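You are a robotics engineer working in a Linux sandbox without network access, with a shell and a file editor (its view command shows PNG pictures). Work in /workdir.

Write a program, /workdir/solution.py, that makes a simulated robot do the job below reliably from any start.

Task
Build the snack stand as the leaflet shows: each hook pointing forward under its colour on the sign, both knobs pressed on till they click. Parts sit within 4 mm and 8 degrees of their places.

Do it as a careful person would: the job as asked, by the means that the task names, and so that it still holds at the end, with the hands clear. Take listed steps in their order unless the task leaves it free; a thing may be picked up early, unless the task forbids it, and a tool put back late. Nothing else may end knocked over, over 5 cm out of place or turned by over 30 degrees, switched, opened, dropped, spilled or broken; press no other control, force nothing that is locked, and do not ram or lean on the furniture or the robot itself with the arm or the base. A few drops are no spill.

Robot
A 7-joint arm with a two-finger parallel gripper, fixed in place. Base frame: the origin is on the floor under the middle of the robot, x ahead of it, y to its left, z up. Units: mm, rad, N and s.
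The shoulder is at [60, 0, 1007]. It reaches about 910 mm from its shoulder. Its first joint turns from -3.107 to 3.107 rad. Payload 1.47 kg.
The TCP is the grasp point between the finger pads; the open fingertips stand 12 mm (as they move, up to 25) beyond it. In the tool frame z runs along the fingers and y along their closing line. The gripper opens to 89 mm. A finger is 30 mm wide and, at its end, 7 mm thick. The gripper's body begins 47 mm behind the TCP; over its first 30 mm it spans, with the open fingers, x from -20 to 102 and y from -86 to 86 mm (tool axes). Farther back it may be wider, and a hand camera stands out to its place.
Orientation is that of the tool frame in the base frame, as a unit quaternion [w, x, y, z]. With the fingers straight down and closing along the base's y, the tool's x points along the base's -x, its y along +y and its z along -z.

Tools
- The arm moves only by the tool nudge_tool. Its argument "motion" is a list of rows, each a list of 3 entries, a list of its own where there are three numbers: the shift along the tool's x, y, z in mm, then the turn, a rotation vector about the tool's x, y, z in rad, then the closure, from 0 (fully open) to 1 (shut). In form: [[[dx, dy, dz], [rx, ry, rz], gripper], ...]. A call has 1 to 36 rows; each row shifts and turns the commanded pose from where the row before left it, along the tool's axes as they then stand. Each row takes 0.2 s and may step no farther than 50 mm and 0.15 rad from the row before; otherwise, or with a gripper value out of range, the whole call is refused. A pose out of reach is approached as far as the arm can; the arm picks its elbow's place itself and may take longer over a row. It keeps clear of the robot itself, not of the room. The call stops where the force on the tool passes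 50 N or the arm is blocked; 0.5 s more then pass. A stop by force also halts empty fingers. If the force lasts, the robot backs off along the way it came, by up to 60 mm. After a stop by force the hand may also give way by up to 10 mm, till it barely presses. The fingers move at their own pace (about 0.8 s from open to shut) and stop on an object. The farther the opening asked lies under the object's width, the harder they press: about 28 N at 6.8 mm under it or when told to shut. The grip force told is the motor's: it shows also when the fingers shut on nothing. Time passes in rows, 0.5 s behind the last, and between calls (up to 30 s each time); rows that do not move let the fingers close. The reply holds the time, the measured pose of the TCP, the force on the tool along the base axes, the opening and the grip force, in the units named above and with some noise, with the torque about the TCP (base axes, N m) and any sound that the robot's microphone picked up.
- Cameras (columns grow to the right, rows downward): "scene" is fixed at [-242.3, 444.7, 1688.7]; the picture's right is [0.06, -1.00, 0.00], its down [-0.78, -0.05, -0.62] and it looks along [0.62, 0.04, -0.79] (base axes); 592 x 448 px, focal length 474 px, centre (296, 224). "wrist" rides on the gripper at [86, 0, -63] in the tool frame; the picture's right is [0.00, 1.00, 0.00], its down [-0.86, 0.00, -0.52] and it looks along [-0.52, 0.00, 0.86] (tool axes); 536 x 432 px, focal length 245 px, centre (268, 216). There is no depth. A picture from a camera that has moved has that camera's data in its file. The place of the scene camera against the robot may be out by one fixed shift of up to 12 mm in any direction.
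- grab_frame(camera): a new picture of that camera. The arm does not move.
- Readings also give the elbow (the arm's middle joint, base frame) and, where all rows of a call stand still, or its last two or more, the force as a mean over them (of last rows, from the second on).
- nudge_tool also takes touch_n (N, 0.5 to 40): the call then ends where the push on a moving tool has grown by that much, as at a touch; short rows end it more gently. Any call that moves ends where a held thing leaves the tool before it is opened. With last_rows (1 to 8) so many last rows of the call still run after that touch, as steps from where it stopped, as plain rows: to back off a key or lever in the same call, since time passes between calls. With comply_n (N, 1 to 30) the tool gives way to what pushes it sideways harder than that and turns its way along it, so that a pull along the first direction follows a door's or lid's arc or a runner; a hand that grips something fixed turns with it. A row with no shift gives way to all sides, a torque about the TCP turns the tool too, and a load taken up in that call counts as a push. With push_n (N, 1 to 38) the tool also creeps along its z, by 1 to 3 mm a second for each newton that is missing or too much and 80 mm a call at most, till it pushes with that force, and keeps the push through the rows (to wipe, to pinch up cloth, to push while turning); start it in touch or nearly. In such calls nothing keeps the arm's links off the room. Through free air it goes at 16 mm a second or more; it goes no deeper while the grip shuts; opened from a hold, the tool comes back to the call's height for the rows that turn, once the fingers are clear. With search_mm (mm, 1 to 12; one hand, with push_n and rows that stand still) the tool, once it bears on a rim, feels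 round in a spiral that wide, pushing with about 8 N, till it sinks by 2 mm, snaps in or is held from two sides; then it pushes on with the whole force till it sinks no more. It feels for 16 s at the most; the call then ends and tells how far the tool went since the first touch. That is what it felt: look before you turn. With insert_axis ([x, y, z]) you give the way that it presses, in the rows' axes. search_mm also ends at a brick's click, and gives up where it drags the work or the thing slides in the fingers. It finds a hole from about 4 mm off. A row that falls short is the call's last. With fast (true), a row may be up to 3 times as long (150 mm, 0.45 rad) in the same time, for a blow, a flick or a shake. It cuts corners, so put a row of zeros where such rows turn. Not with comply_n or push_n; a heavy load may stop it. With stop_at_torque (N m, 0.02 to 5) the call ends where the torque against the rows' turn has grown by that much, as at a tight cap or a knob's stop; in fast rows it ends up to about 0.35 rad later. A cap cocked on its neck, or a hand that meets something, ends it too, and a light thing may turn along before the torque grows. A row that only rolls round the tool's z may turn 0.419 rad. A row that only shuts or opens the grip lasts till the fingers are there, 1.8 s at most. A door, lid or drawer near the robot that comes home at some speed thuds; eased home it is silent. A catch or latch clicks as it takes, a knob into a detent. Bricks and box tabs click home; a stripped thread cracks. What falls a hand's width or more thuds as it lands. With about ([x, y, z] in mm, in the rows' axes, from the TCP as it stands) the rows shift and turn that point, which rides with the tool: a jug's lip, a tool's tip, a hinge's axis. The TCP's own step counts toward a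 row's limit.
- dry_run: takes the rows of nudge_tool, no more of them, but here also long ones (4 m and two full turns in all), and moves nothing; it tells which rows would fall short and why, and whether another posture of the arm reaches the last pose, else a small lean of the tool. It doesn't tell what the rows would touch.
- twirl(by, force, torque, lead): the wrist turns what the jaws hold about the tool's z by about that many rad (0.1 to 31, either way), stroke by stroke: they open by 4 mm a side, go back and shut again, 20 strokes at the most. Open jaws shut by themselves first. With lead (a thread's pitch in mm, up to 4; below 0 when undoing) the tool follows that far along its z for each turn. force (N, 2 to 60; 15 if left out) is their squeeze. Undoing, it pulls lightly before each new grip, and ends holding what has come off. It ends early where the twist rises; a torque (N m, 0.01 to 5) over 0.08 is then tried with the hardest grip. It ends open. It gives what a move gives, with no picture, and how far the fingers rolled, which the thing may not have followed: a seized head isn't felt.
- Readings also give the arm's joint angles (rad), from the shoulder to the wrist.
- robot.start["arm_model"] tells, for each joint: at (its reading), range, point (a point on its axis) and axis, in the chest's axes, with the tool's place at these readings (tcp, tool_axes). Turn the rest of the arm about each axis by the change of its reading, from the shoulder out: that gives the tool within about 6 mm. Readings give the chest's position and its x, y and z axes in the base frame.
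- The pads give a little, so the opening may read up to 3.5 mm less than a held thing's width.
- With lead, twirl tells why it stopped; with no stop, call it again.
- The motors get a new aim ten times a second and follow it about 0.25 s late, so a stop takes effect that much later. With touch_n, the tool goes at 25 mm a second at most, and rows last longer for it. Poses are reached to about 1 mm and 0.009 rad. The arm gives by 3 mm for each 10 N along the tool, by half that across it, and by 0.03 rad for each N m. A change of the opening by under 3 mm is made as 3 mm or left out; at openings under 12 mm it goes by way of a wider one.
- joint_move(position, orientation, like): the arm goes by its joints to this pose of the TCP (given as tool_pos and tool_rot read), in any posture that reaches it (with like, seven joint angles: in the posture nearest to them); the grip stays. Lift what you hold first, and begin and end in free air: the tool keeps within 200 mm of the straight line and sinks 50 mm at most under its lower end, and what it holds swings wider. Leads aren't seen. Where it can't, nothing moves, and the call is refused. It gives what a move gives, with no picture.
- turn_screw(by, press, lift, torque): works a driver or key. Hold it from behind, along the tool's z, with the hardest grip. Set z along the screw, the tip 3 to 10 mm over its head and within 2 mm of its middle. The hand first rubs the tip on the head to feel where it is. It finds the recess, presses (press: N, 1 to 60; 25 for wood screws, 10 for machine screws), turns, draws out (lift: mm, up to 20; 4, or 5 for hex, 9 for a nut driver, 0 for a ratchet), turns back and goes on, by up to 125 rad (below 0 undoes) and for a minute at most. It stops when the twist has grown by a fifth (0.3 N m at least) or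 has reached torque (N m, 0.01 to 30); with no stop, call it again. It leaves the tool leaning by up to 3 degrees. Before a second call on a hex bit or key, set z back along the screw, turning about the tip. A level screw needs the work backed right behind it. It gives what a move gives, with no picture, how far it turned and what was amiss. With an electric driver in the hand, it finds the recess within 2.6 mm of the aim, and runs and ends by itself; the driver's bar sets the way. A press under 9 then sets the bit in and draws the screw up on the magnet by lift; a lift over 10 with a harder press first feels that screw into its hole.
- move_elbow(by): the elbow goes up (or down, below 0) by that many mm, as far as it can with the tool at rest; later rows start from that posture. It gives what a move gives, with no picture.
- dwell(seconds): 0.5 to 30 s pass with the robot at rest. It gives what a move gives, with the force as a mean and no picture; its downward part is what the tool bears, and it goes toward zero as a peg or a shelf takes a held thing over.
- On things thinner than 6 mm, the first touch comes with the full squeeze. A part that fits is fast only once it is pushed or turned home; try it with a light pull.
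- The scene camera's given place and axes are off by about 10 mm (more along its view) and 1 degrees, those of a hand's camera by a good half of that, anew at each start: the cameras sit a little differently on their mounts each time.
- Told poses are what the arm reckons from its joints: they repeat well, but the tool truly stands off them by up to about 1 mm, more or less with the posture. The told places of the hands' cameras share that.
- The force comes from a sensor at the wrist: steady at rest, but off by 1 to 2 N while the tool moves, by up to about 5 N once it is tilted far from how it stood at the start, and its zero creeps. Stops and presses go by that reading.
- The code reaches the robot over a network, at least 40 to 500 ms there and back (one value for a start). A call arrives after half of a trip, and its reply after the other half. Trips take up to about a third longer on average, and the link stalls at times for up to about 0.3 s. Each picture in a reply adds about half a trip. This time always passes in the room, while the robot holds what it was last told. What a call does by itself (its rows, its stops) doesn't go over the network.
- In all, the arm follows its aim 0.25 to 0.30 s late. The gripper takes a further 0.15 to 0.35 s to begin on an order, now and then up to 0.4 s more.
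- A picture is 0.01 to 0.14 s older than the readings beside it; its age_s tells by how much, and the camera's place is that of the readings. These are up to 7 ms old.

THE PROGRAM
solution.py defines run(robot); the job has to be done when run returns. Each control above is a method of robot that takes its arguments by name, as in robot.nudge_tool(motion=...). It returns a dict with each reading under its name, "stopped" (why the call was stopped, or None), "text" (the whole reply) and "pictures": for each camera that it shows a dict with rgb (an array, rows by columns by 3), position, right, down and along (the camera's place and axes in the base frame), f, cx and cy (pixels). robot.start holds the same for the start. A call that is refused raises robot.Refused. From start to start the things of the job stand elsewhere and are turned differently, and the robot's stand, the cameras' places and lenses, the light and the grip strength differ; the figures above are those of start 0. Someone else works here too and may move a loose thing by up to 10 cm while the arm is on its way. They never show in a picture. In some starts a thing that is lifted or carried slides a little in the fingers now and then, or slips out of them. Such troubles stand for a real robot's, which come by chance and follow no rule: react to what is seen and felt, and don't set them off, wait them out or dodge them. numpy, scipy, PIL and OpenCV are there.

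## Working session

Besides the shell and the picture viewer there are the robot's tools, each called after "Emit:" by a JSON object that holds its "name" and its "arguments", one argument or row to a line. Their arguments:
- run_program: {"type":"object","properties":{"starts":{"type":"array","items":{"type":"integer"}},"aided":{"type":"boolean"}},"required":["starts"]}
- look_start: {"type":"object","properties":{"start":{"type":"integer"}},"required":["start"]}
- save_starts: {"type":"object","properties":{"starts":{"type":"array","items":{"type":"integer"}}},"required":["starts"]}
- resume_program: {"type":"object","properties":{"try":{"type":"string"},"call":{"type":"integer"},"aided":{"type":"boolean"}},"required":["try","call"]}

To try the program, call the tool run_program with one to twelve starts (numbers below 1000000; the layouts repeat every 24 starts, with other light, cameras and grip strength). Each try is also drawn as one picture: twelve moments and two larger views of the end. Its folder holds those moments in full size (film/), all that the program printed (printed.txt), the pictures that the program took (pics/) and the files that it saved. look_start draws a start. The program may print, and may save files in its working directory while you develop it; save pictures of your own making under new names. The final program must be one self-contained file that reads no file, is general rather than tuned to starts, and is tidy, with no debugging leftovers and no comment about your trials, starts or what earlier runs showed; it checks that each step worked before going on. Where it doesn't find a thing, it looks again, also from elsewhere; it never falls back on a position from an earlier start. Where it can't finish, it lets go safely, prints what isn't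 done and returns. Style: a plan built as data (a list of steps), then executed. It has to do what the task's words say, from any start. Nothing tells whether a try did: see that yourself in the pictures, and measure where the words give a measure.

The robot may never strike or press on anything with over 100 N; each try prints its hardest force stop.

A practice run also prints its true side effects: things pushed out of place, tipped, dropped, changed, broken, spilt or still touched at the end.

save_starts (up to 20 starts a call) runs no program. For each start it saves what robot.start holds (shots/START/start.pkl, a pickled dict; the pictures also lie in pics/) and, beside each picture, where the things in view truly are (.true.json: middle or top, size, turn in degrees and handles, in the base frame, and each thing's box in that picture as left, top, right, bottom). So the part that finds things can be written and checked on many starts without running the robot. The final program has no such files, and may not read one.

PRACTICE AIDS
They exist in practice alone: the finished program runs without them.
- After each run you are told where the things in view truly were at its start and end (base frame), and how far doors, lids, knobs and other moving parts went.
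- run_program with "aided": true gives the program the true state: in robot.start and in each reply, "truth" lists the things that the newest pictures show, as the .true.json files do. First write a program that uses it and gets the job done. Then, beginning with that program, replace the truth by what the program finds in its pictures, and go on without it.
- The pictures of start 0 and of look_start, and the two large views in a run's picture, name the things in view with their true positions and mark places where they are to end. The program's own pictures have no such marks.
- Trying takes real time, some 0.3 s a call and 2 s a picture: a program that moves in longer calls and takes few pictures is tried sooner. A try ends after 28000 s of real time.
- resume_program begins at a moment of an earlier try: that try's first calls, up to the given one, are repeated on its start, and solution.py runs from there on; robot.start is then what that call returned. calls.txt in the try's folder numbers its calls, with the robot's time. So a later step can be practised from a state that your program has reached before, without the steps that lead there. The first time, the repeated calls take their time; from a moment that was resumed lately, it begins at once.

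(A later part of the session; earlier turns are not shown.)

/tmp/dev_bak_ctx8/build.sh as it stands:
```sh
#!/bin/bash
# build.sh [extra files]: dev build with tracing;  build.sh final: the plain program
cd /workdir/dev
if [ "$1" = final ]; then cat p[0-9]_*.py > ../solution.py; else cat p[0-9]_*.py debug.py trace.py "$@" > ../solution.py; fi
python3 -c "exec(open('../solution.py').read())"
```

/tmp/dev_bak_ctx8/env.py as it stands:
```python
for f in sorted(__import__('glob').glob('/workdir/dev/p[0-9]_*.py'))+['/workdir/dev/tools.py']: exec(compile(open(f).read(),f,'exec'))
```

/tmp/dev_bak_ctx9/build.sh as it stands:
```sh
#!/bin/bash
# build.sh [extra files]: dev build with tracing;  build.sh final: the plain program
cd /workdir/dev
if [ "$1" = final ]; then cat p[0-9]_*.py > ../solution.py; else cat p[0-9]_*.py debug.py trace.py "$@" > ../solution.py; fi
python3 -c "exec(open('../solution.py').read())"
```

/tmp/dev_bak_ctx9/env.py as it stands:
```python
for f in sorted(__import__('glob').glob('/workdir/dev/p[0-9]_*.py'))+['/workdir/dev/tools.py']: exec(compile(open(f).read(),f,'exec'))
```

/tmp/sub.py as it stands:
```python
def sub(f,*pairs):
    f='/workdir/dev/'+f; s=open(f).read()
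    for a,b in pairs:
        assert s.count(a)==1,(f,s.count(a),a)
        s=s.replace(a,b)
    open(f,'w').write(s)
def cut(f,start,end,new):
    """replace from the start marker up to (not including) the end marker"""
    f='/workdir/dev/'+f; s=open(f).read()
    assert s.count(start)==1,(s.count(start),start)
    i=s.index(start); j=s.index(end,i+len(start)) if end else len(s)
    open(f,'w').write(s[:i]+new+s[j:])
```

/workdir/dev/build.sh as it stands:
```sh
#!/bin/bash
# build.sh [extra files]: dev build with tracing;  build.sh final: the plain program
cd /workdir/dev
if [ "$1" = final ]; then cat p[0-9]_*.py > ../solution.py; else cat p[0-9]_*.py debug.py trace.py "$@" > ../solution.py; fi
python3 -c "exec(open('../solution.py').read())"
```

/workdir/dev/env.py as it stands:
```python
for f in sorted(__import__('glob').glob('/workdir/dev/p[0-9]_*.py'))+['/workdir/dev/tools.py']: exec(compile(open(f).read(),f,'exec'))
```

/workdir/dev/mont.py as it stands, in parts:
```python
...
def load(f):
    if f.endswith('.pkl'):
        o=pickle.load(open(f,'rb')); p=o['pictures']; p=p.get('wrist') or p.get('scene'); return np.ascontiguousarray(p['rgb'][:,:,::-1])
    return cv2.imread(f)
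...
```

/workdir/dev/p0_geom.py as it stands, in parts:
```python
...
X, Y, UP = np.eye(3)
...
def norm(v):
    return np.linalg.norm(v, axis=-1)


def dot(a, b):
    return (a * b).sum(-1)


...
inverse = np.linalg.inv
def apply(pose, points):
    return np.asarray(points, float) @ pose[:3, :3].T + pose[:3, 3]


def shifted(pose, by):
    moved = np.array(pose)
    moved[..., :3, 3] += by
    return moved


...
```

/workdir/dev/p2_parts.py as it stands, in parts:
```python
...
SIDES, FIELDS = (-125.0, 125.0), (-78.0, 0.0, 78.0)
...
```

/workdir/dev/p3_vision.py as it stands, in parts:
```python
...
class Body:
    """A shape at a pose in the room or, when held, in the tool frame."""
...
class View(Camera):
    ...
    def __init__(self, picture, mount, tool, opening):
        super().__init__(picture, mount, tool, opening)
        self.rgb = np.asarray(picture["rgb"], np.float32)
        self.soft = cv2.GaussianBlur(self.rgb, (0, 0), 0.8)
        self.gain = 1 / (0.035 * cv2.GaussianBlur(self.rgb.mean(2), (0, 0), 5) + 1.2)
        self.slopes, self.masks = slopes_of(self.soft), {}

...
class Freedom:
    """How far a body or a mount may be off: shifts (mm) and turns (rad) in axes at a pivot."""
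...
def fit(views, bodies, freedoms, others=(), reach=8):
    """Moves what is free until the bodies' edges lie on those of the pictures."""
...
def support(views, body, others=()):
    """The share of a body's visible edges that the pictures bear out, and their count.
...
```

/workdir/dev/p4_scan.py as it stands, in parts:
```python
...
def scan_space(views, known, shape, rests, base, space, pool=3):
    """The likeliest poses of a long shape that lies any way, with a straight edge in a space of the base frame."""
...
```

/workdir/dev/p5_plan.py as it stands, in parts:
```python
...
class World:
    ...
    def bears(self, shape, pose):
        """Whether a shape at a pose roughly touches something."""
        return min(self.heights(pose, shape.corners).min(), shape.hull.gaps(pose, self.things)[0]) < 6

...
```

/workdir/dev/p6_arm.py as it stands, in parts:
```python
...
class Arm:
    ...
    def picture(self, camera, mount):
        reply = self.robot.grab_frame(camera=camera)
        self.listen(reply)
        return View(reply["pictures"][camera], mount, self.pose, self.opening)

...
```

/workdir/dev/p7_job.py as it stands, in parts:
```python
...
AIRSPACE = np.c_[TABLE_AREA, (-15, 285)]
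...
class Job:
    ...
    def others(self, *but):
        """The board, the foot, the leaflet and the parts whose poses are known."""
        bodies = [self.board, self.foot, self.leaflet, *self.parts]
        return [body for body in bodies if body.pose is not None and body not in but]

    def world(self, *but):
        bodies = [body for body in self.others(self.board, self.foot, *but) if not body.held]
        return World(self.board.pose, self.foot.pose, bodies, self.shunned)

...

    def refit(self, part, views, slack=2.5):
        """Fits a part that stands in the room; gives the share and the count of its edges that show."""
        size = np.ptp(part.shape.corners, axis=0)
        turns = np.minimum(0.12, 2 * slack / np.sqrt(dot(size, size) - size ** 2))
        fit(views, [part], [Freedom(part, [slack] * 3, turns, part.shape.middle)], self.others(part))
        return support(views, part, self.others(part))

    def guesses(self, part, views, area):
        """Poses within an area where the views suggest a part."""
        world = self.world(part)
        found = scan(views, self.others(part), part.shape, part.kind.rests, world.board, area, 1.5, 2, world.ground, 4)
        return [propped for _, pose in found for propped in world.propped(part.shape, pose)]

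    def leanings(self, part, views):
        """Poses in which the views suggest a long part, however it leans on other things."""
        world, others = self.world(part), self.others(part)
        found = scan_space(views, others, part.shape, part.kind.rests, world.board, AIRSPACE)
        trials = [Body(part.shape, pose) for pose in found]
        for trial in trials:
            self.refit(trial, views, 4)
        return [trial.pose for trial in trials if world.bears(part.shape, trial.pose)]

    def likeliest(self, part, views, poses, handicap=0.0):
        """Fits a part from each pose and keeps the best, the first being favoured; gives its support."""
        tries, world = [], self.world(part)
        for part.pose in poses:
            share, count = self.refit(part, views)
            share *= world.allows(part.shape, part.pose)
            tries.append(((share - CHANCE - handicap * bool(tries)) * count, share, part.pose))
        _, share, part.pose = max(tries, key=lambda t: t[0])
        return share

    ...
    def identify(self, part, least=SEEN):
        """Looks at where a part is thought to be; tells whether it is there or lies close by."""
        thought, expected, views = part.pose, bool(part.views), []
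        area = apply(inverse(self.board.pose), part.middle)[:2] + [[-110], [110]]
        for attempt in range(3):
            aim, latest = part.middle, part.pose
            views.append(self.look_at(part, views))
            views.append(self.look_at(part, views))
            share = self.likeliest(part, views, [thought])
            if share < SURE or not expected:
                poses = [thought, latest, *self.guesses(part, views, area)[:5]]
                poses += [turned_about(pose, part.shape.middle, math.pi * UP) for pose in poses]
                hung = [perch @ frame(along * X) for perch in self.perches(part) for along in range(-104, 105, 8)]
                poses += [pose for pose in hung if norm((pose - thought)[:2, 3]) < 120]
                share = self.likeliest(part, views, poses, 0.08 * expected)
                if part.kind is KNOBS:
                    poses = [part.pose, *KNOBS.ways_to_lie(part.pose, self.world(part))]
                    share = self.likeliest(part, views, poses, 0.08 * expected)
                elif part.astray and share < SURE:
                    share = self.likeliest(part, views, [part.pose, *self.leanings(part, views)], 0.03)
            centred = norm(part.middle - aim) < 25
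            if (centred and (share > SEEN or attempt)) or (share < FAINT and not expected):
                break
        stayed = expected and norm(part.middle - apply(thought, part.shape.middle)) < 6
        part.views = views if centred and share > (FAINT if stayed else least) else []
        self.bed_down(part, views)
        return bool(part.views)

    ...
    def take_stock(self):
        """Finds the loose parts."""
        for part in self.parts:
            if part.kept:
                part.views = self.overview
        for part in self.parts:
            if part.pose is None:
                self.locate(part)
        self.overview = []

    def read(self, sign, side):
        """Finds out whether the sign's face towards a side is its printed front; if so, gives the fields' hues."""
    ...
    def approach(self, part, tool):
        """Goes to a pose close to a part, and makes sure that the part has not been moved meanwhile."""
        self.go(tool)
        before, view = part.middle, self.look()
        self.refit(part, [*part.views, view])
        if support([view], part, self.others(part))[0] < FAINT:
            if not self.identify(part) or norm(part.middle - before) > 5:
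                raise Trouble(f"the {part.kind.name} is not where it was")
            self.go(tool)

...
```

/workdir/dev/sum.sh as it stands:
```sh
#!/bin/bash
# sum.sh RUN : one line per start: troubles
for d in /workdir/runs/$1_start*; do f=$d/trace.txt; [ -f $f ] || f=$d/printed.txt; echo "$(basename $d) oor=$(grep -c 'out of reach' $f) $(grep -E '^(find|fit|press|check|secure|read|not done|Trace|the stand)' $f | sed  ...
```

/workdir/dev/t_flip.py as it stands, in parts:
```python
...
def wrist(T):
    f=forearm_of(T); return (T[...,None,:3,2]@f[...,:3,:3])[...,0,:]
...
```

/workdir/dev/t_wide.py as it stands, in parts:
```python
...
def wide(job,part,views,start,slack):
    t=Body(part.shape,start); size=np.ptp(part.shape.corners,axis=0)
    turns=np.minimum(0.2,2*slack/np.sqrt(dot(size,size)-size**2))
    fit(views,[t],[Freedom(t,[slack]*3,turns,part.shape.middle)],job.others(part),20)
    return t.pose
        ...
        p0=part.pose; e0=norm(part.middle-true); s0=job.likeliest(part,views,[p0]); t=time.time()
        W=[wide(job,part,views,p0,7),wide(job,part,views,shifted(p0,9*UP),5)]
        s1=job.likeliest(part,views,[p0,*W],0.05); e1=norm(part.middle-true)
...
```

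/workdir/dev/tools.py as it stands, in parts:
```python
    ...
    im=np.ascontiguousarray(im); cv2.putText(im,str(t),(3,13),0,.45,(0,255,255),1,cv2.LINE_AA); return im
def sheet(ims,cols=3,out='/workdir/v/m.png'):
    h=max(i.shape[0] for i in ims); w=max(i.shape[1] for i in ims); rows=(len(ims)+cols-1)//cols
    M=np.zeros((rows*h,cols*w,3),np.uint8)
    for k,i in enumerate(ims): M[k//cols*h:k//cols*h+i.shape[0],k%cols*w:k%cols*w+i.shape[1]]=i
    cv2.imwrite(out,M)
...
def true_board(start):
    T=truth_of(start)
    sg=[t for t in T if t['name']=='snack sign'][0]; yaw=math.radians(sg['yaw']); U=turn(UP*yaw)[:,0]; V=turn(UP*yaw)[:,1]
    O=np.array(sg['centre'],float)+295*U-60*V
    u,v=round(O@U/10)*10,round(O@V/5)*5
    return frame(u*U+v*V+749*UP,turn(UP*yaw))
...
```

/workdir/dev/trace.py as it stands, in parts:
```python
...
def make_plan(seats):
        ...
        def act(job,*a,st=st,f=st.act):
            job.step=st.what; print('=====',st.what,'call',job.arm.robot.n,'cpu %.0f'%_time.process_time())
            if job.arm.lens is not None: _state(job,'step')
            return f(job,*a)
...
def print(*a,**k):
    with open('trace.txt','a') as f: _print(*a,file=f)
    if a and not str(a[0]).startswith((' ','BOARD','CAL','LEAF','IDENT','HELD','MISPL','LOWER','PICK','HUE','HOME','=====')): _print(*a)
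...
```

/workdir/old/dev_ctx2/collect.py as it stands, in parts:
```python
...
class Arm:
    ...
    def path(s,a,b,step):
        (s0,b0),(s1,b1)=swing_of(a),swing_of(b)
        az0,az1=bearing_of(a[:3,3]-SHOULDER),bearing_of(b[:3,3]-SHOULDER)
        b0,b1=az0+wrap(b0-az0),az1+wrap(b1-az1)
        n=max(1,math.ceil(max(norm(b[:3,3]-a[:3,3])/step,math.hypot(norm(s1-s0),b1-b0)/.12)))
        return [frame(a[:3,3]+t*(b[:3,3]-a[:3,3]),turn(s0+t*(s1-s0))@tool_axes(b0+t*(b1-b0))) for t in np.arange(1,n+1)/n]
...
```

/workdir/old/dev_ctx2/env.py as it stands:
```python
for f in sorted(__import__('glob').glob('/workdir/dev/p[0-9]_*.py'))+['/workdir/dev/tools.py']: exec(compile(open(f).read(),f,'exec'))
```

```bash
cd /workdir/dev; export OMP_NUM_THREADS=1; grep -n "refit(\|\.rgb" p*.py env.py tools.py trace.py debug.py | cut -c1-150; python3 - <<'E'
exec(open('/tmp/sub.py').read())
cut('p7_job.py','    def refit(self, part, views, slack=2.5):','    def guesses(','''    def fitted(self, part, views, pose, slack=2.5, reach=8):
        """The pose to which the views draw a part from a given one."""
        trial, size = Body(part.shape, pose), np.ptp(part.shape.corners, axis=0)
        turns = np.minimum(0.04 + reach / 100, 2 * slack / np.sqrt(dot(size, size) - size ** 2))
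        fit(views, [trial], [Freedom(trial, [slack] * 3, turns, part.shape.middle)], self.others(part), reach)
        return trial.pose

''')
sub('p7_job.py',
('''        world, others = self.world(part), self.others(part)
        found = scan_space(views, others, part.shape, part.kind.rests, world.board, AIRSPACE)
        trials = [Body(part.shape, pose) for pose in found]
        for trial in trials:
            self.refit(trial, views, 4)
        return [trial.pose for trial in trials if world.bears(part.shape, trial.pose)]
''','''        world = self.world(part)
        found = scan_space(views, self.others(part), part.shape, part.kind.rests, world.board, AIRSPACE)
        poses = [self.fitted(part, views, pose, 4) for pose in found]
        return [pose for pose in poses if world.bears(part.shape, pose)]
'''),
('''        for part.pose in poses:
            share, count = self.refit(part, views)
''','''        for pose in poses:
            part.pose = self.fitted(part, views, pose)
            share, count = support(views, part, self.others(part))
'''),
('''        self.refit(part, [*part.views, view])
''','''        part.pose = self.fitted(part, [*part.views, view], part.pose)
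'''),
('''                    share = self.likeliest(part, views, [part.pose, *self.leanings(part, views)], 0.03)
''','''                    share = self.likeliest(part, views, [part.pose, *self.leanings(part, views)], 0.03)
                poses = [self.fitted(part, views, shifted(part.pose, rise * UP), 6, 20) for rise in (0, 9)]
                share = self.likeliest(part, views, [part.pose, *poses], 0.05)
'''),
('''                part.views = self.overview
''','''                part.views = self.overview[-1:]
'''))
sub('p3_vision.py',
('''        self.rgb = np.asarray(picture["rgb"], np.float32)
        self.soft = cv2.GaussianBlur(self.rgb, (0, 0), 0.8)
        self.gain = 1 / (0.035 * cv2.GaussianBlur(self.rgb.mean(2), (0, 0), 5) + 1.2)
''','''        self.rgb = np.asarray(picture["rgb"])
        self.soft = cv2.GaussianBlur(np.float32(self.rgb), (0, 0), 0.8)
        self.gain = 1 / (0.035 * cv2.GaussianBlur(self.soft.mean(2), (0, 0), 5) + 1.2)
'''))
s=open('trace.py').read()
import re
s=re.sub(r"_wrap\(Job,'refit',.*\n","",s)
s=s.replace("'cpu %.0f'%_time.process_time())","'cpu %.0f'%_time.process_time(),'rss %d'%(__import__('resource').getrusage(0).ru_maxrss/1024))")
open('trace.py','w').write(s)
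s=open('t_wide.py').read()
s=s.replace("W=[wide(job,part,views,p0,7),wide(job,part,views,shifted(p0,9*UP),5)]","W=[job.fitted(part,views,shifted(part.pose,r*UP),6,20) for r in (0,9)]; p0=part.pose; e0=norm(part.middle-true)")
open('t_wide.py','w').write(s)
E
(python3 t_wide.py 039_start7 038_start71 031_start54 029 > /tmp/w1.txt 2>&1 &) ; timeout 560 python3 t_wide.py 033 > /tmp/w2.txt 2>&1; cat /tmp/w1.txt /tmp/w2.txt | wc -l; cat /tmp/w1.txt /tmp/w2.txt | awk '$8>5' | head -60; cat debug.py | head -40
```

```text
p3_vision.py:102:        self.rgb = np.asarray(picture["rgb"], np.float32)
p3_vision.py:103:        self.soft = cv2.GaussianBlur(self.rgb, (0, 0), 0.8)
p3_vision.py:104:        self.gain = 1 / (0.035 * cv2.GaussianBlur(self.rgb.mean(2), (0, 0), 5) + 1.2)
p4_scan.py:82:    ends = cv2.createLineSegmentDetector().detect(np.uint8(view.rgb.mean(2)))[0].reshape(-1, 2, 2)
p7_job.py:264:    def refit(self, part, views, slack=2.5):
p7_job.py:283:            self.refit(trial, views, 4)
p7_job.py:290:            share, count = self.refit(part, views)
p7_job.py:457:        self.refit(part, [*part.views, view])
tools.py:16:    im=(255*(np.clip(view.rgb,0,255)/255)**gamma).astype(np.uint8)[:,:,::-1]
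81
038_start71 233 hook 0.62->0.69 err 5.9->2.2 moved 10.5 0.3s
039_start74 290 hook 0.42->0.49 err 8.6->1.7 moved 33.3 0.3s
039_start74 299 hook 0.36->0.61 err 9.0->2.0 moved 32.7 0.5s
039_start74 310 hook 0.35->0.57 err 9.2->2.3 moved 31.2 0.5s
039_start74 328 hook 0.25->0.58 err 20.2->2.4 moved 39.8 0.5s
039_start74 364 hook 0.43->0.55 err 8.5->1.9 moved 31.0 0.3s


import pickle as _pk, time as _time
np.set_printoptions(suppress=True,precision=2,linewidth=200)
class Spy:
    def __init__(s,r):
        s.r=r; s.start=r.start; s.Refused=r.Refused; s.n=0; s.last=r.start; s.truth=r.start.get('truth'); s.tag=''; s.quiet=False
    def __getattr__(s,name):
        f=getattr(s.r,name)
        def call(**k):
            o=f(**k); s.n+=1
            if o.get('truth'): s.truth=o['truth']
            if name=='grab_frame':
                o2=dict(o); o2['tool']=pose_in(s.last); o2['opening']=s.last['opening']; _pk.dump(o2,open(f'p{s.n:03d}.pkl','wb')); print(f'  #{s.n} picture',k['camera'])
            elif 'tool_pos' in o and name!='dry_run':
                s.last=o
                known=('time_s','tool_pos','tool_rot','ft_force','moment','opening','finger_force','joint angles','elbow','chest','joints allow','mean force')
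                extra=[l.replace('the force on the tool changed by as much as was asked; the commanded pose now lies on the row\'s line, as far along as the tool got','TOUCH') for l in o['text'].split('\n') if not l.startswith(known)]
                opt={a:b for a,b in k.items() if a not in('motion','position','orientation','like')}
                if not s.quiet: print(f"  #{s.n} {name[:5]}{len(k.get('motion',[]))} {opt or ''} t={o['time_s']} p={o['tool_pos']} F={o['ft_force']} M={o['moment']} o={o['opening']}/{o['finger_force']} q={np.round(o['joint angles'],1).tolist()} ez={o['elbow'][2]:.0f}",*extra)
            return o
        return call
```

```bash
cd /workdir/dev; cat > ends.py <<'E'
import sys,glob,cv2,numpy as np,pickle
ims=[]
for d in sorted(sum([glob.glob(f'/workdir/runs/{r}_start*') for r in sys.argv[1:]],[])):
    f=cv2.imread(d+'/film.png')
    if f is None: continue
    im=cv2.resize(f[600:880,712:1208],None,fx=0.62,fy=0.62,interpolation=cv2.INTER_AREA)
    cv2.putText(im,d.split('start')[1],(4,im.shape[0]-6),0,0.7,(0,0,255),2); ims.append(im)
n=5
while len(ims)%n: ims.append(0*ims[0])
cv2.imwrite('/workdir/v/m.png',np.vstack([np.hstack(ims[i:i+n]) for i in range(0,len(ims),n)]))
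E
python3 ends.py 038 039
```

```text
[ WARN:0@0.314] global loadsave.cpp:275 findDecoder imread_('/workdir/runs/039_start76/film.png'): can't open/read file: check file path/integrity
[ WARN:0@0.314] global loadsave.cpp:275 findDecoder imread_('/workdir/runs/039_start77/film.png'): can't open/read file: check file path/integrity
[ WARN:0@0.314] global loadsave.cpp:275 findDecoder imread_('/workdir/runs/039_start78/film.png'): can't open/read file: check file path/integrity
```

View /workdir/v/m.png

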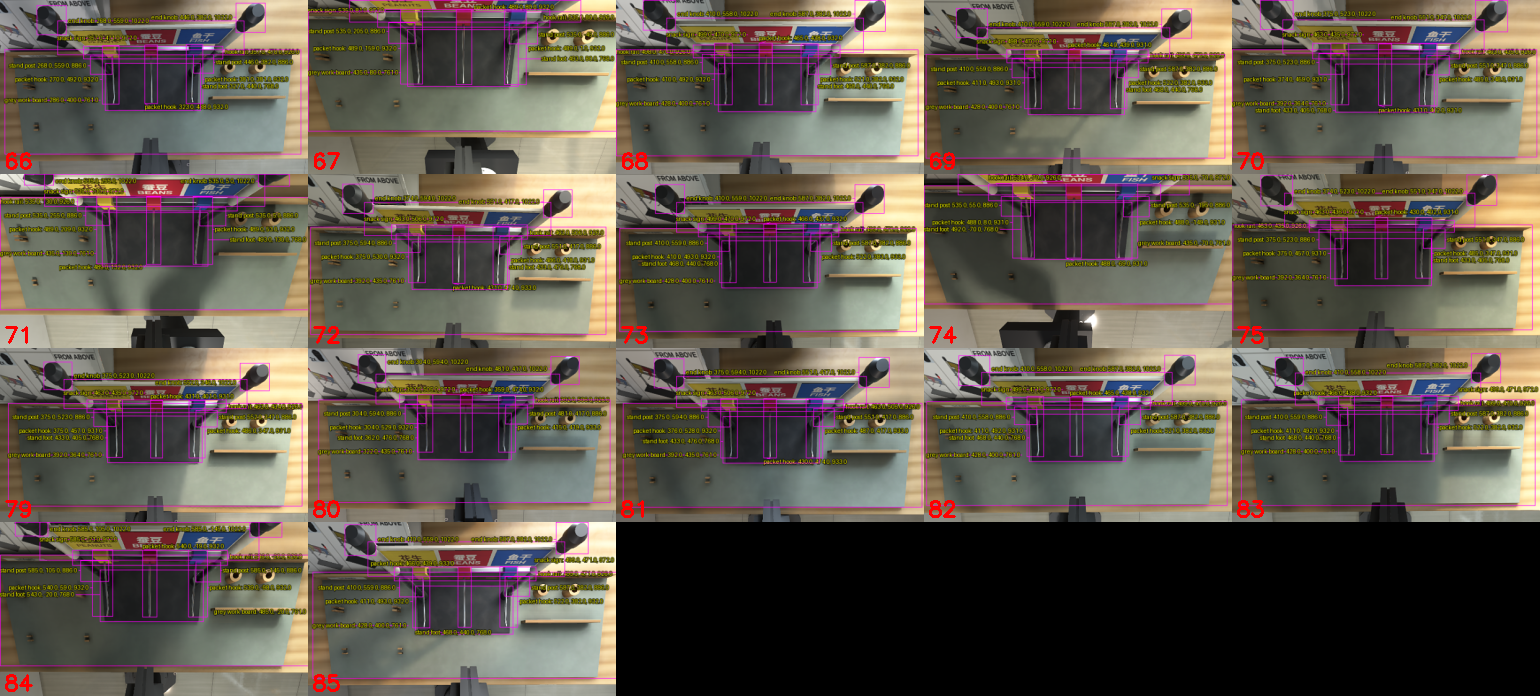

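```bash
cd /workdir/dev; ls ../runs/038_start66/pics | tail -4; cat > ends.py <<'E'
import sys,glob,cv2,numpy as np,os
ims=[]
for d in sorted(sum([glob.glob(f'/workdir/runs/{r}_start*') for r in sys.argv[1:]],[])):
    if not os.path.exists(d+'/film.png'): continue
    fs=sorted(glob.glob(d+'/pics/*wrist.png'))
    im=cv2.resize(cv2.imread(fs[-3]),None,fx=0.56,fy=0.56,interpolation=cv2.INTER_AREA)
    cv2.putText(im,d.split('start')[1],(4,im.shape[0]-6),0,0.7,(0,0,255),2); ims.append(im)
n=5 if len(ims)>12 else 4
while len(ims)%n: ims.append(0*ims[0])
cv2.imwrite('/workdir/v/m.png',np.vstack([np.hstack(ims[i:i+n]) for i in range(0,len(ims),n)]))
E
python3 ends.py 038 039; ./build.sh
```

```text
476_wrist.json
476_wrist.png
479_wrist.json
479_wrist.png
```

View /workdir/v/m.png

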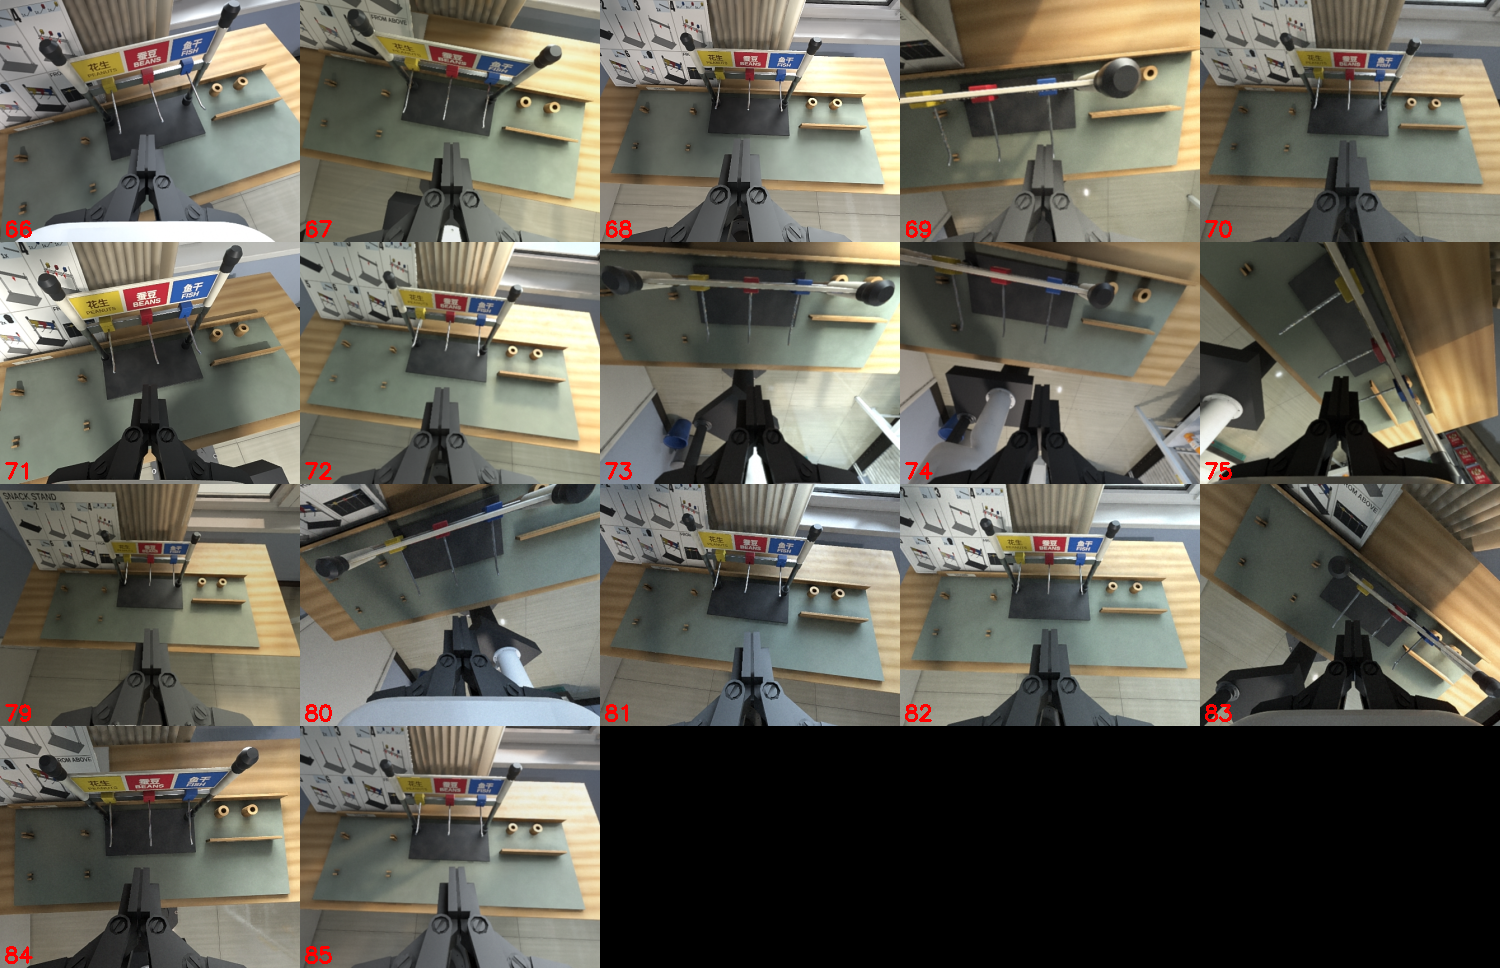

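Emit:
{"name": "run_program", "arguments": {
  "starts": [76,77,78,86,87,88,89,90],
  "aided": true
}}

```text
start 76: the program ran to its end; ended at 904 s after 472 calls; force stops 0; side effects: none; picture: runs/040_start76/film.png
truly, at the start (base frame, mm): stand post middle [668.0, 315.0, 880.0], turned -45.0 degrees; stand post middle [732.0, 251.0, 880.0], turned -45.0 degrees; packet hook middle [671.0, 120.0, 778.0], turned -45.0 degrees; packet hook middle [558.0, 233.0, 778.0], turned -45.0 degrees; packet hook middle [615.0, 176.0, 778.0], turned -45.0 degrees; hook rail middle [198.0, 610.0, 760.0], turned 147.0 degrees; snack sign middle [262.0, 651.0, 784.0], turned -45.0 degrees; end knob middle [343.0, 298.0, 760.0], turned 7.0 degrees; end knob middle [386.0, 257.0, 760.0], turned 93.0 degrees; grey work board middle [428.0, 400.0, 761.0], turned -45.0 degrees; stand foot middle [468.0, 440.0, 768.0], turned -45.0 degrees
truly, at the end (base frame, mm): stand post middle [410.0, 559.0, 886.0], turned -16.0 degrees; stand post middle [587.0, 382.0, 886.0], turned -30.0 degrees; packet hook middle [412.0, 492.0, 931.0], turned -45.0 degrees; packet hook middle [464.0, 439.0, 931.0], turned -45.0 degrees; packet hook middle [522.0, 382.0, 933.0], turned -45.0 degrees; hook rail middle [498.0, 470.0, 926.0], turned 135.0 degrees; snack sign middle [498.0, 470.0, 972.0], turned -45.0 degrees; end knob middle [410.0, 559.0, 1022.0], turned -107.0 degrees; end knob middle [587.0, 382.0, 1022.0], turned -52.0 degrees; grey work board middle [428.0, 400.0, 761.0], turned -45.0 degrees; stand foot middle [468.0, 440.0, 768.0], turned -45.0 degrees
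truly, parts that move: left curtain slides from 0 (shut) to 806 (open) mm: 644.6 at the start, 644.6 to 644.6 on the way, 644.6 at the end
the stand is built

start 77: the program ran to its end; ended at 926 s after 458 calls; force stops 0; side effects: none; picture: runs/040_start77/film.png
truly, at the start (base frame, mm): stand post middle [668.0, 244.0, 880.0], turned -45.0 degrees; stand post middle [732.0, 180.0, 880.0], turned -45.0 degrees; packet hook middle [671.0, 49.0, 778.0], turned -45.0 degrees; packet hook middle [558.0, 162.0, 778.0], turned -45.0 degrees; packet hook middle [615.0, 106.0, 778.0], turned -45.0 degrees; hook rail middle [170.0, 488.0, 760.0], turned -45.0 degrees; snack sign middle [262.0, 580.0, 784.0], turned -45.0 degrees; end knob middle [338.0, 245.0, 760.0], turned 170.0 degrees; end knob middle [411.0, 84.0, 754.0], turned -82.0 degrees; grey work board middle [428.0, 329.0, 761.0], turned -45.0 degrees; stand foot middle [468.0, 370.0, 768.0], turned -45.0 degrees
truly, at the end (base frame, mm): stand post middle [410.0, 488.0, 886.0], turned -15.0 degrees; stand post middle [587.0, 311.0, 886.0], turned -26.0 degrees; packet hook middle [410.0, 423.0, 932.0], turned -45.0 degrees; packet hook middle [465.0, 368.0, 932.0], turned -45.0 degrees; packet hook middle [522.0, 312.0, 933.0], turned -45.0 degrees; hook rail middle [498.0, 400.0, 926.0], turned 135.0 degrees; snack sign middle [499.0, 400.0, 972.0], turned -45.0 degrees; end knob middle [410.0, 488.0, 1022.0], turned -139.0 degrees; end knob middle [587.0, 311.0, 1022.0], turned -23.0 degrees; grey work board middle [428.0, 329.0, 761.0], turned -45.0 degrees; stand foot middle [468.0, 370.0, 768.0], turned -45.0 degrees
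truly, parts that move: left curtain slides from 0 (shut) to 806 (open) mm: 644.6 at the start, 644.6 to 644.6 on the way, 644.6 at the end
fit the rail: stopped in row 8: the held thing left the tool; the commanded pose is now the measured one
the stand is built

start 78: the program ran to its end; ended at 1061 s after 518 calls; force stops 0; side effects: none; picture: runs/040_start78/film.png
truly, at the start (base frame, mm): stand post middle [633.0, 279.0, 880.0], turned -45.0 degrees; stand post middle [696.0, 216.0, 880.0], turned -45.0 degrees; packet hook middle [636.0, 84.0, 778.0], turned -45.0 degrees; packet hook middle [523.0, 197.0, 778.0], turned -45.0 degrees; packet hook middle [579.0, 141.0, 778.0], turned -45.0 degrees; hook rail middle [134.0, 523.0, 760.0], turned -45.0 degrees; snack sign middle [226.0, 615.0, 784.0], turned -45.0 degrees; end knob middle [212.0, 325.0, 760.0], turned 179.0 degrees; end knob middle [370.0, 196.0, 761.0], turned 84.0 degrees; stand leaflet middle [354.0, 784.0, 873.0], turned -44.0 degrees; grey work board middle [392.0, 364.0, 761.0], turned -45.0 degrees; stand foot middle [433.0, 405.0, 768.0], turned -45.0 degrees
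truly, at the end (base frame, mm): stand post middle [375.0, 523.0, 886.0], turned -19.0 degrees; stand post middle [551.0, 346.0, 886.0], turned -132.0 degrees; packet hook middle [376.0, 457.0, 933.0], turned -45.0 degrees; packet hook middle [429.0, 403.0, 932.0], turned -45.0 degrees; packet hook middle [486.0, 347.0, 932.0], turned -45.0 degrees; hook rail middle [463.0, 434.0, 926.0], turned -45.0 degrees; snack sign middle [463.0, 435.0, 972.0], turned -45.0 degrees; end knob middle [375.0, 523.0, 1022.0], turned -105.0 degrees; end knob middle [551.0, 346.0, 1022.0], turned -153.0 degrees; grey work board middle [392.0, 364.0, 761.0], turned -45.0 degrees; stand foot middle [433.0, 405.0, 768.0], turned -45.0 degrees
truly, parts that move: left curtain slides from 0 (shut) to 806 (open) mm: 644.6 at the start, 644.6 to 644.6 on the way, 644.6 at the end
fit the right post: stopped in row 7: the held thing left the tool; the commanded pose is now the measured one
fit the right post: stopped in row 6: the held thing left the tool; the commanded pose is now the measured one
the stand is built

start 86: the program ran to its end; ended at 951 s after 462 calls; force stops 0; side effects: none; picture: runs/040_start86/film.png
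truly, at the start (base frame, mm): stand post middle [704.0, 279.0, 880.0], turned -45.0 degrees; stand post middle [767.0, 216.0, 880.0], turned -45.0 degrees; packet hook middle [706.0, 84.0, 778.0], turned -45.0 degrees; packet hook middle [593.0, 197.0, 778.0], turned -45.0 degrees; packet hook middle [650.0, 141.0, 778.0], turned -45.0 degrees; hook rail middle [197.0, 629.0, 760.0], turned -55.0 degrees; snack sign middle [297.0, 615.0, 784.0], turned -45.0 degrees; end knob middle [448.0, 159.0, 760.0], turned 153.0 degrees; end knob middle [282.0, 394.0, 760.0], turned 163.0 degrees
truly, at the end (base frame, mm): stand post middle [445.0, 523.0, 886.0], turned -12.0 degrees; stand post middle [622.0, 346.0, 886.0], turned -27.0 degrees; packet hook middle [445.0, 459.0, 931.0], turned -45.0 degrees; packet hook middle [500.0, 404.0, 931.0], turned -45.0 degrees; packet hook middle [556.0, 349.0, 932.0], turned -45.0 degrees; hook rail middle [534.0, 435.0, 926.0], turned -45.0 degrees; snack sign middle [533.0, 435.0, 972.0], turned -45.0 degrees; end knob middle [445.0, 523.0, 1022.0], turned -111.0 degrees; end knob middle [622.0, 346.0, 1022.0], turned -162.0 degrees; grey work board middle [463.0, 364.0, 761.0], turned -45.0 degrees; stand foot middle [504.0, 405.0, 768.0], turned -45.0 degrees
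truly, parts that move: left curtain slides from 0 (shut) to 806 (open) mm: 644.6 at the start, 644.6 to 644.6 on the way, 644.6 at the end
the stand is built

start 87: the program ran to its end; ended at 845 s after 409 calls; force stops 0; side effects: none; picture: runs/040_start87/film.png
truly, at the start (base frame, mm): stand post middle [633.0, 279.0, 880.0], turned -45.0 degrees; stand post middle [696.0, 216.0, 880.0], turned -45.0 degrees; packet hook middle [636.0, 84.0, 778.0], turned -45.0 degrees; packet hook middle [523.0, 197.0, 778.0], turned -45.0 degrees; packet hook middle [579.0, 141.0, 778.0], turned -45.0 degrees; hook rail middle [130.0, 542.0, 760.0], turned -25.0 degrees; snack sign middle [226.0, 615.0, 784.0], turned -45.0 degrees; end knob middle [350.0, 265.0, 760.0], turned -105.0 degrees; end knob middle [223.0, 374.0, 760.0], turned -80.0 degrees; grey work board middle [392.0, 364.0, 761.0], turned -45.0 degrees; stand foot middle [433.0, 405.0, 768.0], turned -45.0 degrees
truly, at the end (base frame, mm): stand post middle [375.0, 523.0, 886.0], turned -8.0 degrees; stand post middle [551.0, 347.0, 886.0], turned -30.0 degrees; packet hook middle [374.0, 459.0, 932.0], turned -45.0 degrees; packet hook middle [430.0, 403.0, 932.0], turned -45.0 degrees; packet hook middle [485.0, 348.0, 932.0], turned -45.0 degrees; hook rail middle [463.0, 435.0, 926.0], turned 135.0 degrees; snack sign middle [463.0, 435.0, 972.0], turned -45.0 degrees; end knob middle [551.0, 347.0, 1022.0], turned -131.0 degrees; end knob middle [375.0, 523.0, 1022.0], turned -129.0 degrees; grey work board middle [392.0, 364.0, 761.0], turned -45.0 degrees; stand foot middle [433.0, 405.0, 768.0], turned -45.0 degrees
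truly, parts that move: left curtain slides from 0 (shut) to 806 (open) mm: 644.6 at the start, 644.6 to 644.6 on the way, 644.6 at the end
the stand is built

start 88: the program ran to its end; ended at 801 s after 421 calls; force stops 0; side effects: none; picture: runs/040_start88/film.png
truly, at the start (base frame, mm): stand post middle [598.0, 315.0, 880.0], turned -45.0 degrees; stand post middle [661.0, 251.0, 880.0], turned -45.0 degrees; packet hook middle [600.0, 120.0, 778.0], turned -45.0 degrees; packet hook middle [487.0, 233.0, 778.0], turned -45.0 degrees; packet hook middle [544.0, 176.0, 778.0], turned -45.0 degrees; hook rail middle [90.0, 617.0, 760.0], turned -55.0 degrees; snack sign middle [191.0, 651.0, 784.0], turned -45.0 degrees; end knob middle [215.0, 391.0, 760.0], turned -70.0 degrees; end knob middle [372.0, 210.0, 760.0], turned 70.0 degrees; grey work board middle [357.0, 400.0, 761.0], turned -45.0 degrees; stand foot middle [398.0, 440.0, 768.0], turned -45.0 degrees
truly, at the end (base frame, mm): stand post middle [340.0, 559.0, 886.0], turned -15.0 degrees; stand post middle [516.0, 382.0, 886.0], turned -29.0 degrees; packet hook middle [340.0, 493.0, 931.0], turned -45.0 degrees; packet hook middle [395.0, 439.0, 933.0], turned -45.0 degrees; packet hook middle [451.0, 382.0, 931.0], turned -45.0 degrees; hook rail middle [428.0, 471.0, 926.0], turned -45.0 degrees; snack sign middle [428.0, 470.0, 972.0], turned -45.0 degrees; end knob middle [516.0, 382.0, 1022.0], turned -131.0 degrees; end knob middle [339.0, 559.0, 1022.0], turned -132.0 degrees; grey work board middle [357.0, 400.0, 761.0], turned -45.0 degrees; stand foot middle [398.0, 440.0, 768.0], turned -45.0 degrees
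truly, parts that move: left curtain slides from 0 (shut) to 806 (open) mm: 644.6 at the start, 644.6 to 644.6 on the way, 644.6 at the end
the stand is built

start 89: the program ran to its end; ended at 840 s after 437 calls; force stops 0; side effects: none; picture: runs/040_start89/film.png
truly, at the start (base frame, mm): stand post middle [597.0, 315.0, 880.0], turned -45.0 degrees; stand post middle [661.0, 251.0, 880.0], turned -45.0 degrees; packet hook middle [600.0, 120.0, 778.0], turned -45.0 degrees; packet hook middle [487.0, 233.0, 778.0], turned -45.0 degrees; packet hook middle [544.0, 176.0, 778.0], turned -45.0 degrees; hook rail middle [5.0, 558.0, 760.0], turned -35.0 degrees; snack sign middle [191.0, 651.0, 784.0], turned -45.0 degrees; end knob middle [358.0, 195.0, 760.0], turned -169.0 degrees; end knob middle [424.0, 586.0, 751.0], turned 27.0 degrees; grey work board middle [357.0, 400.0, 761.0], turned -45.0 degrees
truly, at the end (base frame, mm): stand post middle [339.0, 559.0, 886.0], turned -15.0 degrees; stand post middle [516.0, 382.0, 886.0], turned -30.0 degrees; packet hook middle [339.0, 493.0, 931.0], turned -45.0 degrees; packet hook middle [395.0, 437.0, 931.0], turned -45.0 degrees; packet hook middle [450.0, 382.0, 931.0], turned -45.0 degrees; hook rail middle [428.0, 470.0, 926.0], turned -45.0 degrees; snack sign middle [428.0, 471.0, 972.0], turned -45.0 degrees; end knob middle [339.0, 559.0, 1022.0], turned -131.0 degrees; end knob middle [516.0, 382.0, 1022.0], turned -106.0 degrees; grey work board middle [357.0, 400.0, 761.0], turned -45.0 degrees; stand foot middle [398.0, 440.0, 768.0], turned -45.0 degrees
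truly, parts that move: left curtain slides from 0 (shut) to 806 (open) mm: 644.6 at the start, 644.6 to 644.6 on the way, 644.6 at the end
the stand is built

start 90: the program ran to its end; ended at 1091 s after 463 calls; force stops 0; side effects: none; picture: runs/040_start90/film.png
truly, at the start (base frame, mm): stand post middle [527.0, 315.0, 880.0], turned -45.0 degrees; stand post middle [590.0, 251.0, 880.0], turned -45.0 degrees; packet hook middle [530.0, 120.0, 778.0], turned -45.0 degrees; packet hook middle [417.0, 233.0, 778.0], turned -45.0 degrees; packet hook middle [473.0, 176.0, 778.0], turned -45.0 degrees; hook rail middle [-11.0, 513.0, 760.0], turned -46.0 degrees; snack sign middle [120.0, 651.0, 784.0], turned -45.0 degrees; end knob middle [294.0, 182.0, 760.0], turned 102.0 degrees; end knob middle [352.0, 166.0, 760.0], turned -9.0 degrees; grey work board middle [286.0, 400.0, 761.0], turned -45.0 degrees; stand foot middle [327.0, 440.0, 768.0], turned -45.0 degrees
truly, at the end (base frame, mm): stand post middle [269.0, 559.0, 886.0], turned -60.0 degrees; stand post middle [445.0, 382.0, 886.0], turned -52.0 degrees; packet hook middle [268.0, 494.0, 932.0], turned -45.0 degrees; packet hook middle [323.0, 440.0, 933.0], turned -45.0 degrees; packet hook middle [379.0, 384.0, 933.0], turned -45.0 degrees; hook rail middle [357.0, 471.0, 926.0], turned 135.0 degrees; snack sign middle [357.0, 471.0, 972.0], turned -45.0 degrees; end knob middle [445.0, 382.0, 1022.0], turned -57.0 degrees; end knob middle [269.0, 559.0, 1022.0], turned -55.0 degrees; grey work board middle [286.0, 400.0, 761.0], turned -45.0 degrees; stand foot middle [327.0, 440.0, 768.0], turned -45.0 degrees
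truly, parts that move: left curtain slides from 0 (shut) to 806 (open) mm: 644.6 at the start, 644.6 to 644.6 on the way, 644.6 at the end
fit the middle hook: the hook is not where it was
fit the left knob: stopped in row 14: the held thing left the tool; the commanded pose is now the measured one
the stand is built
```

```bash
cd /workdir/dev; export OMP_NUM_THREADS=1; ./sum.sh 040; for d in ../runs/040_*; do grep "=====" $d/trace.txt | awk '{print $(NF-2), $NF}' | sed -n '2p;3p;$p' | tr '\n' '|'; echo; done; cat > t_end.py <<'E'
exec(open('/workdir/dev/env.py').read())
E=[]
for d in sorted(sum([glob.glob(f'/workdir/runs/{r}_start*') for r in sys.argv[1:]],[])):
    if 'the stand is built' not in open(d+'/trace.txt').read(): continue
    B=true_board(int(d.split('start')[1]))
    for f in sorted(glob.glob(d+'/p[0-9]*.pkl'))[::-1][:6]:
        T=pickle.load(open(f,'rb')).get('truth') or []
        H=[apply(inverse(B),t['centre']) for t in T if t['name']=='packet hook']; R=[apply(inverse(B),t['centre']) for t in T if t['name']=='stand post']
        tl=[t['tilt'] for t in T if t['name']=='packet hook']
        if len(H)==3 and len(R)==2: break
    H=np.array(sorted(H,key=lambda h:h[0])); e=H[:,0]-FIELDS-np.mean(R,0)[0]; E.append(e)
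    print(d[14:],e.round(1),(H[:,1]).round(1),H[:,2].round(0),tl)
E=np.array(E); print(E.mean(0),E.std(0),np.abs(E).max(0))
E
python3 t_end.py 031 038 039 040
```

```text
040_start76 oor=2  1 the stand is built;
040_start77 oor=0  1 fit the rail: the held thing left the tool; 1 the stand is built;
040_start78 oor=4  2 fit the right post: the held thing left the tool; 1 the stand is built;
040_start86 oor=0  1 the stand is built;
040_start87 oor=0  1 the stand is built;
040_start88 oor=0  1 the stand is built;
040_start89 oor=0  1 the stand is built;
040_start90 oor=0  1 fit the middle hook: the hook is not where it was; 1 fit the left knob: the held thing left the tool; 1 the stand is built;
14 238|49 335|105 373|
15 236|35 335|104 389|
14 237|42 334|113 390|
14 236|35 335|98 351|
14 237|49 334|91 354|
15 237|36 335|78 349|
14 236|36 342|85 348|
15 237|43 335|101 358|
031_start48 [-3.7 -1.8 -0.6] [54.2 53.5 53.5] [182. 182. 184.] [3, 3, 1]
031_start49 [-0.5  0.7 -0.9] [54.9 54.9 54.9] [184. 183. 183.] [1, 2, 1]
031_start50 [0. 1. 0.] [54. 54. 54.] [183. 183. 183.] [3, 3, 3]
031_start52 [0.9 0.7 1.9] [54.9 54.9 54.9] [182. 182. 183.] [3, 3, 2]
031_start53 [-0.5 -0.7 -0.2] [54.7 54.7 55.4] [183. 184. 184.] [1, 1, 0]
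031_start54 [-1.2  0.  -0.2] [53.3 53.3 54.7] [183. 183. 184.] [2, 3, 1]
031_start55 [2.3 2.1 1.9] [54. 54. 54.] [183. 183. 183.] [2, 3, 3]
038_start66 [ 1.3 -1.1  2.3] [53.8 53.1 53.8] [183. 183. 183.] [3, 3, 3]
038_start67 [-1.  0.  1.] [54. 54. 54.] [183. 183. 183.] [3, 3, 3]
038_start68 [-0.1 -1.1  0.1] [52.8 53.5 53.5] [183. 183. 183.] [3, 3, 3]
038_start69 [ 0.2 -2.1  1.2] [54.2 53.5 54.2] [182. 182. 184.] [3, 3, 1]
038_start70 [-1.9  0.7 -0.9] [54. 54. 54.] [182. 182. 182.] [3, 3, 3]
038_start71 [-1. -2. -1.] [54. 54. 54.] [183. 183. 183.] [3, 3, 3]
038_start72 [-1.5 -0.4  0.1] [54.9 54.9 54.2] [183. 184. 182.] [1, 1, 3]
038_start73 [-0.5  0.7  0.5] [53.5 53.5 54.9] [183. 183. 184.] [3, 3, 1]
039_start74 [ 0. -1.  1.] [53. 53. 53.] [182. 182. 182.] [3, 3, 3]
039_start75 [ 0.2  0.  -0.2] [53.3 53.3 53.3] [182. 182. 182.] [3, 3, 3]
039_start79 [-0.1  1.1  0.1] [53.3 53.3 54. ] [182. 182. 182.] [3, 3, 3]
039_start80 [-1.2 -1.4 -0.9] [54.  54.  54.7] [183. 183. 184.] [2, 2, 1]
039_start81 [ 0.6 -1.1  1.5] [54.2 54.2 54.2] [183. 184. 184.] [3, 1, 0]
039_start82 [ 0.6 -1.1  0.1] [53.5 53.5 53.5] [182. 183. 183.] [3, 3, 2]
039_start83 [0.9 0.  1.2] [53.5 54.2 54.2] [183. 183. 183.] [3, 3, 3]
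039_start84 [-1. -1. -0.] [55. 55. 54.] [183. 183. 183.] [3, 3, 3]
039_start85 [ 0.2 -0.7  1.2] [54.2 54.9 54.2] [183. 184. 183.] [3, 1, 3]
040_start76 [ 1.6 -2.1  1.2] [54.2 53.5 54.2] [182. 182. 184.] [3, 3, 0]
040_start77 [-1.2 -1.4  0.5] [54.  54.  54.7] [183. 183. 184.] [2, 3, 1]
040_start78 [ 0.6 -1.8  0.1] [54.  53.3 54. ] [184. 183. 183.] [1, 2, 1]
040_start86 [-1.9 -2.1 -1.6] [54.2 54.2 54.9] [182. 182. 183.] [3, 3, 2]
040_start87 [-1.9 -0.7 -0.9] [54. 54. 54.] [183. 183. 183.] [2, 3, 3]
040_start88 [-0.1 -1.1  0.8] [54.  54.7 54. ] [182. 184. 182.] [3, 1, 3]
040_start89 [-0.5  0.7  0.5] [53.3 53.3 53.3] [182. 182. 182.] [3, 3, 3]
040_start90 [-1.5 -2.5 -1.3] [53.8 54.5 54.5] [183. 184. 184.] [3, 1, 1]
[-0.37 -0.6   0.27] [1.19 1.13 0.98] [3.67 2.47 2.26]
```

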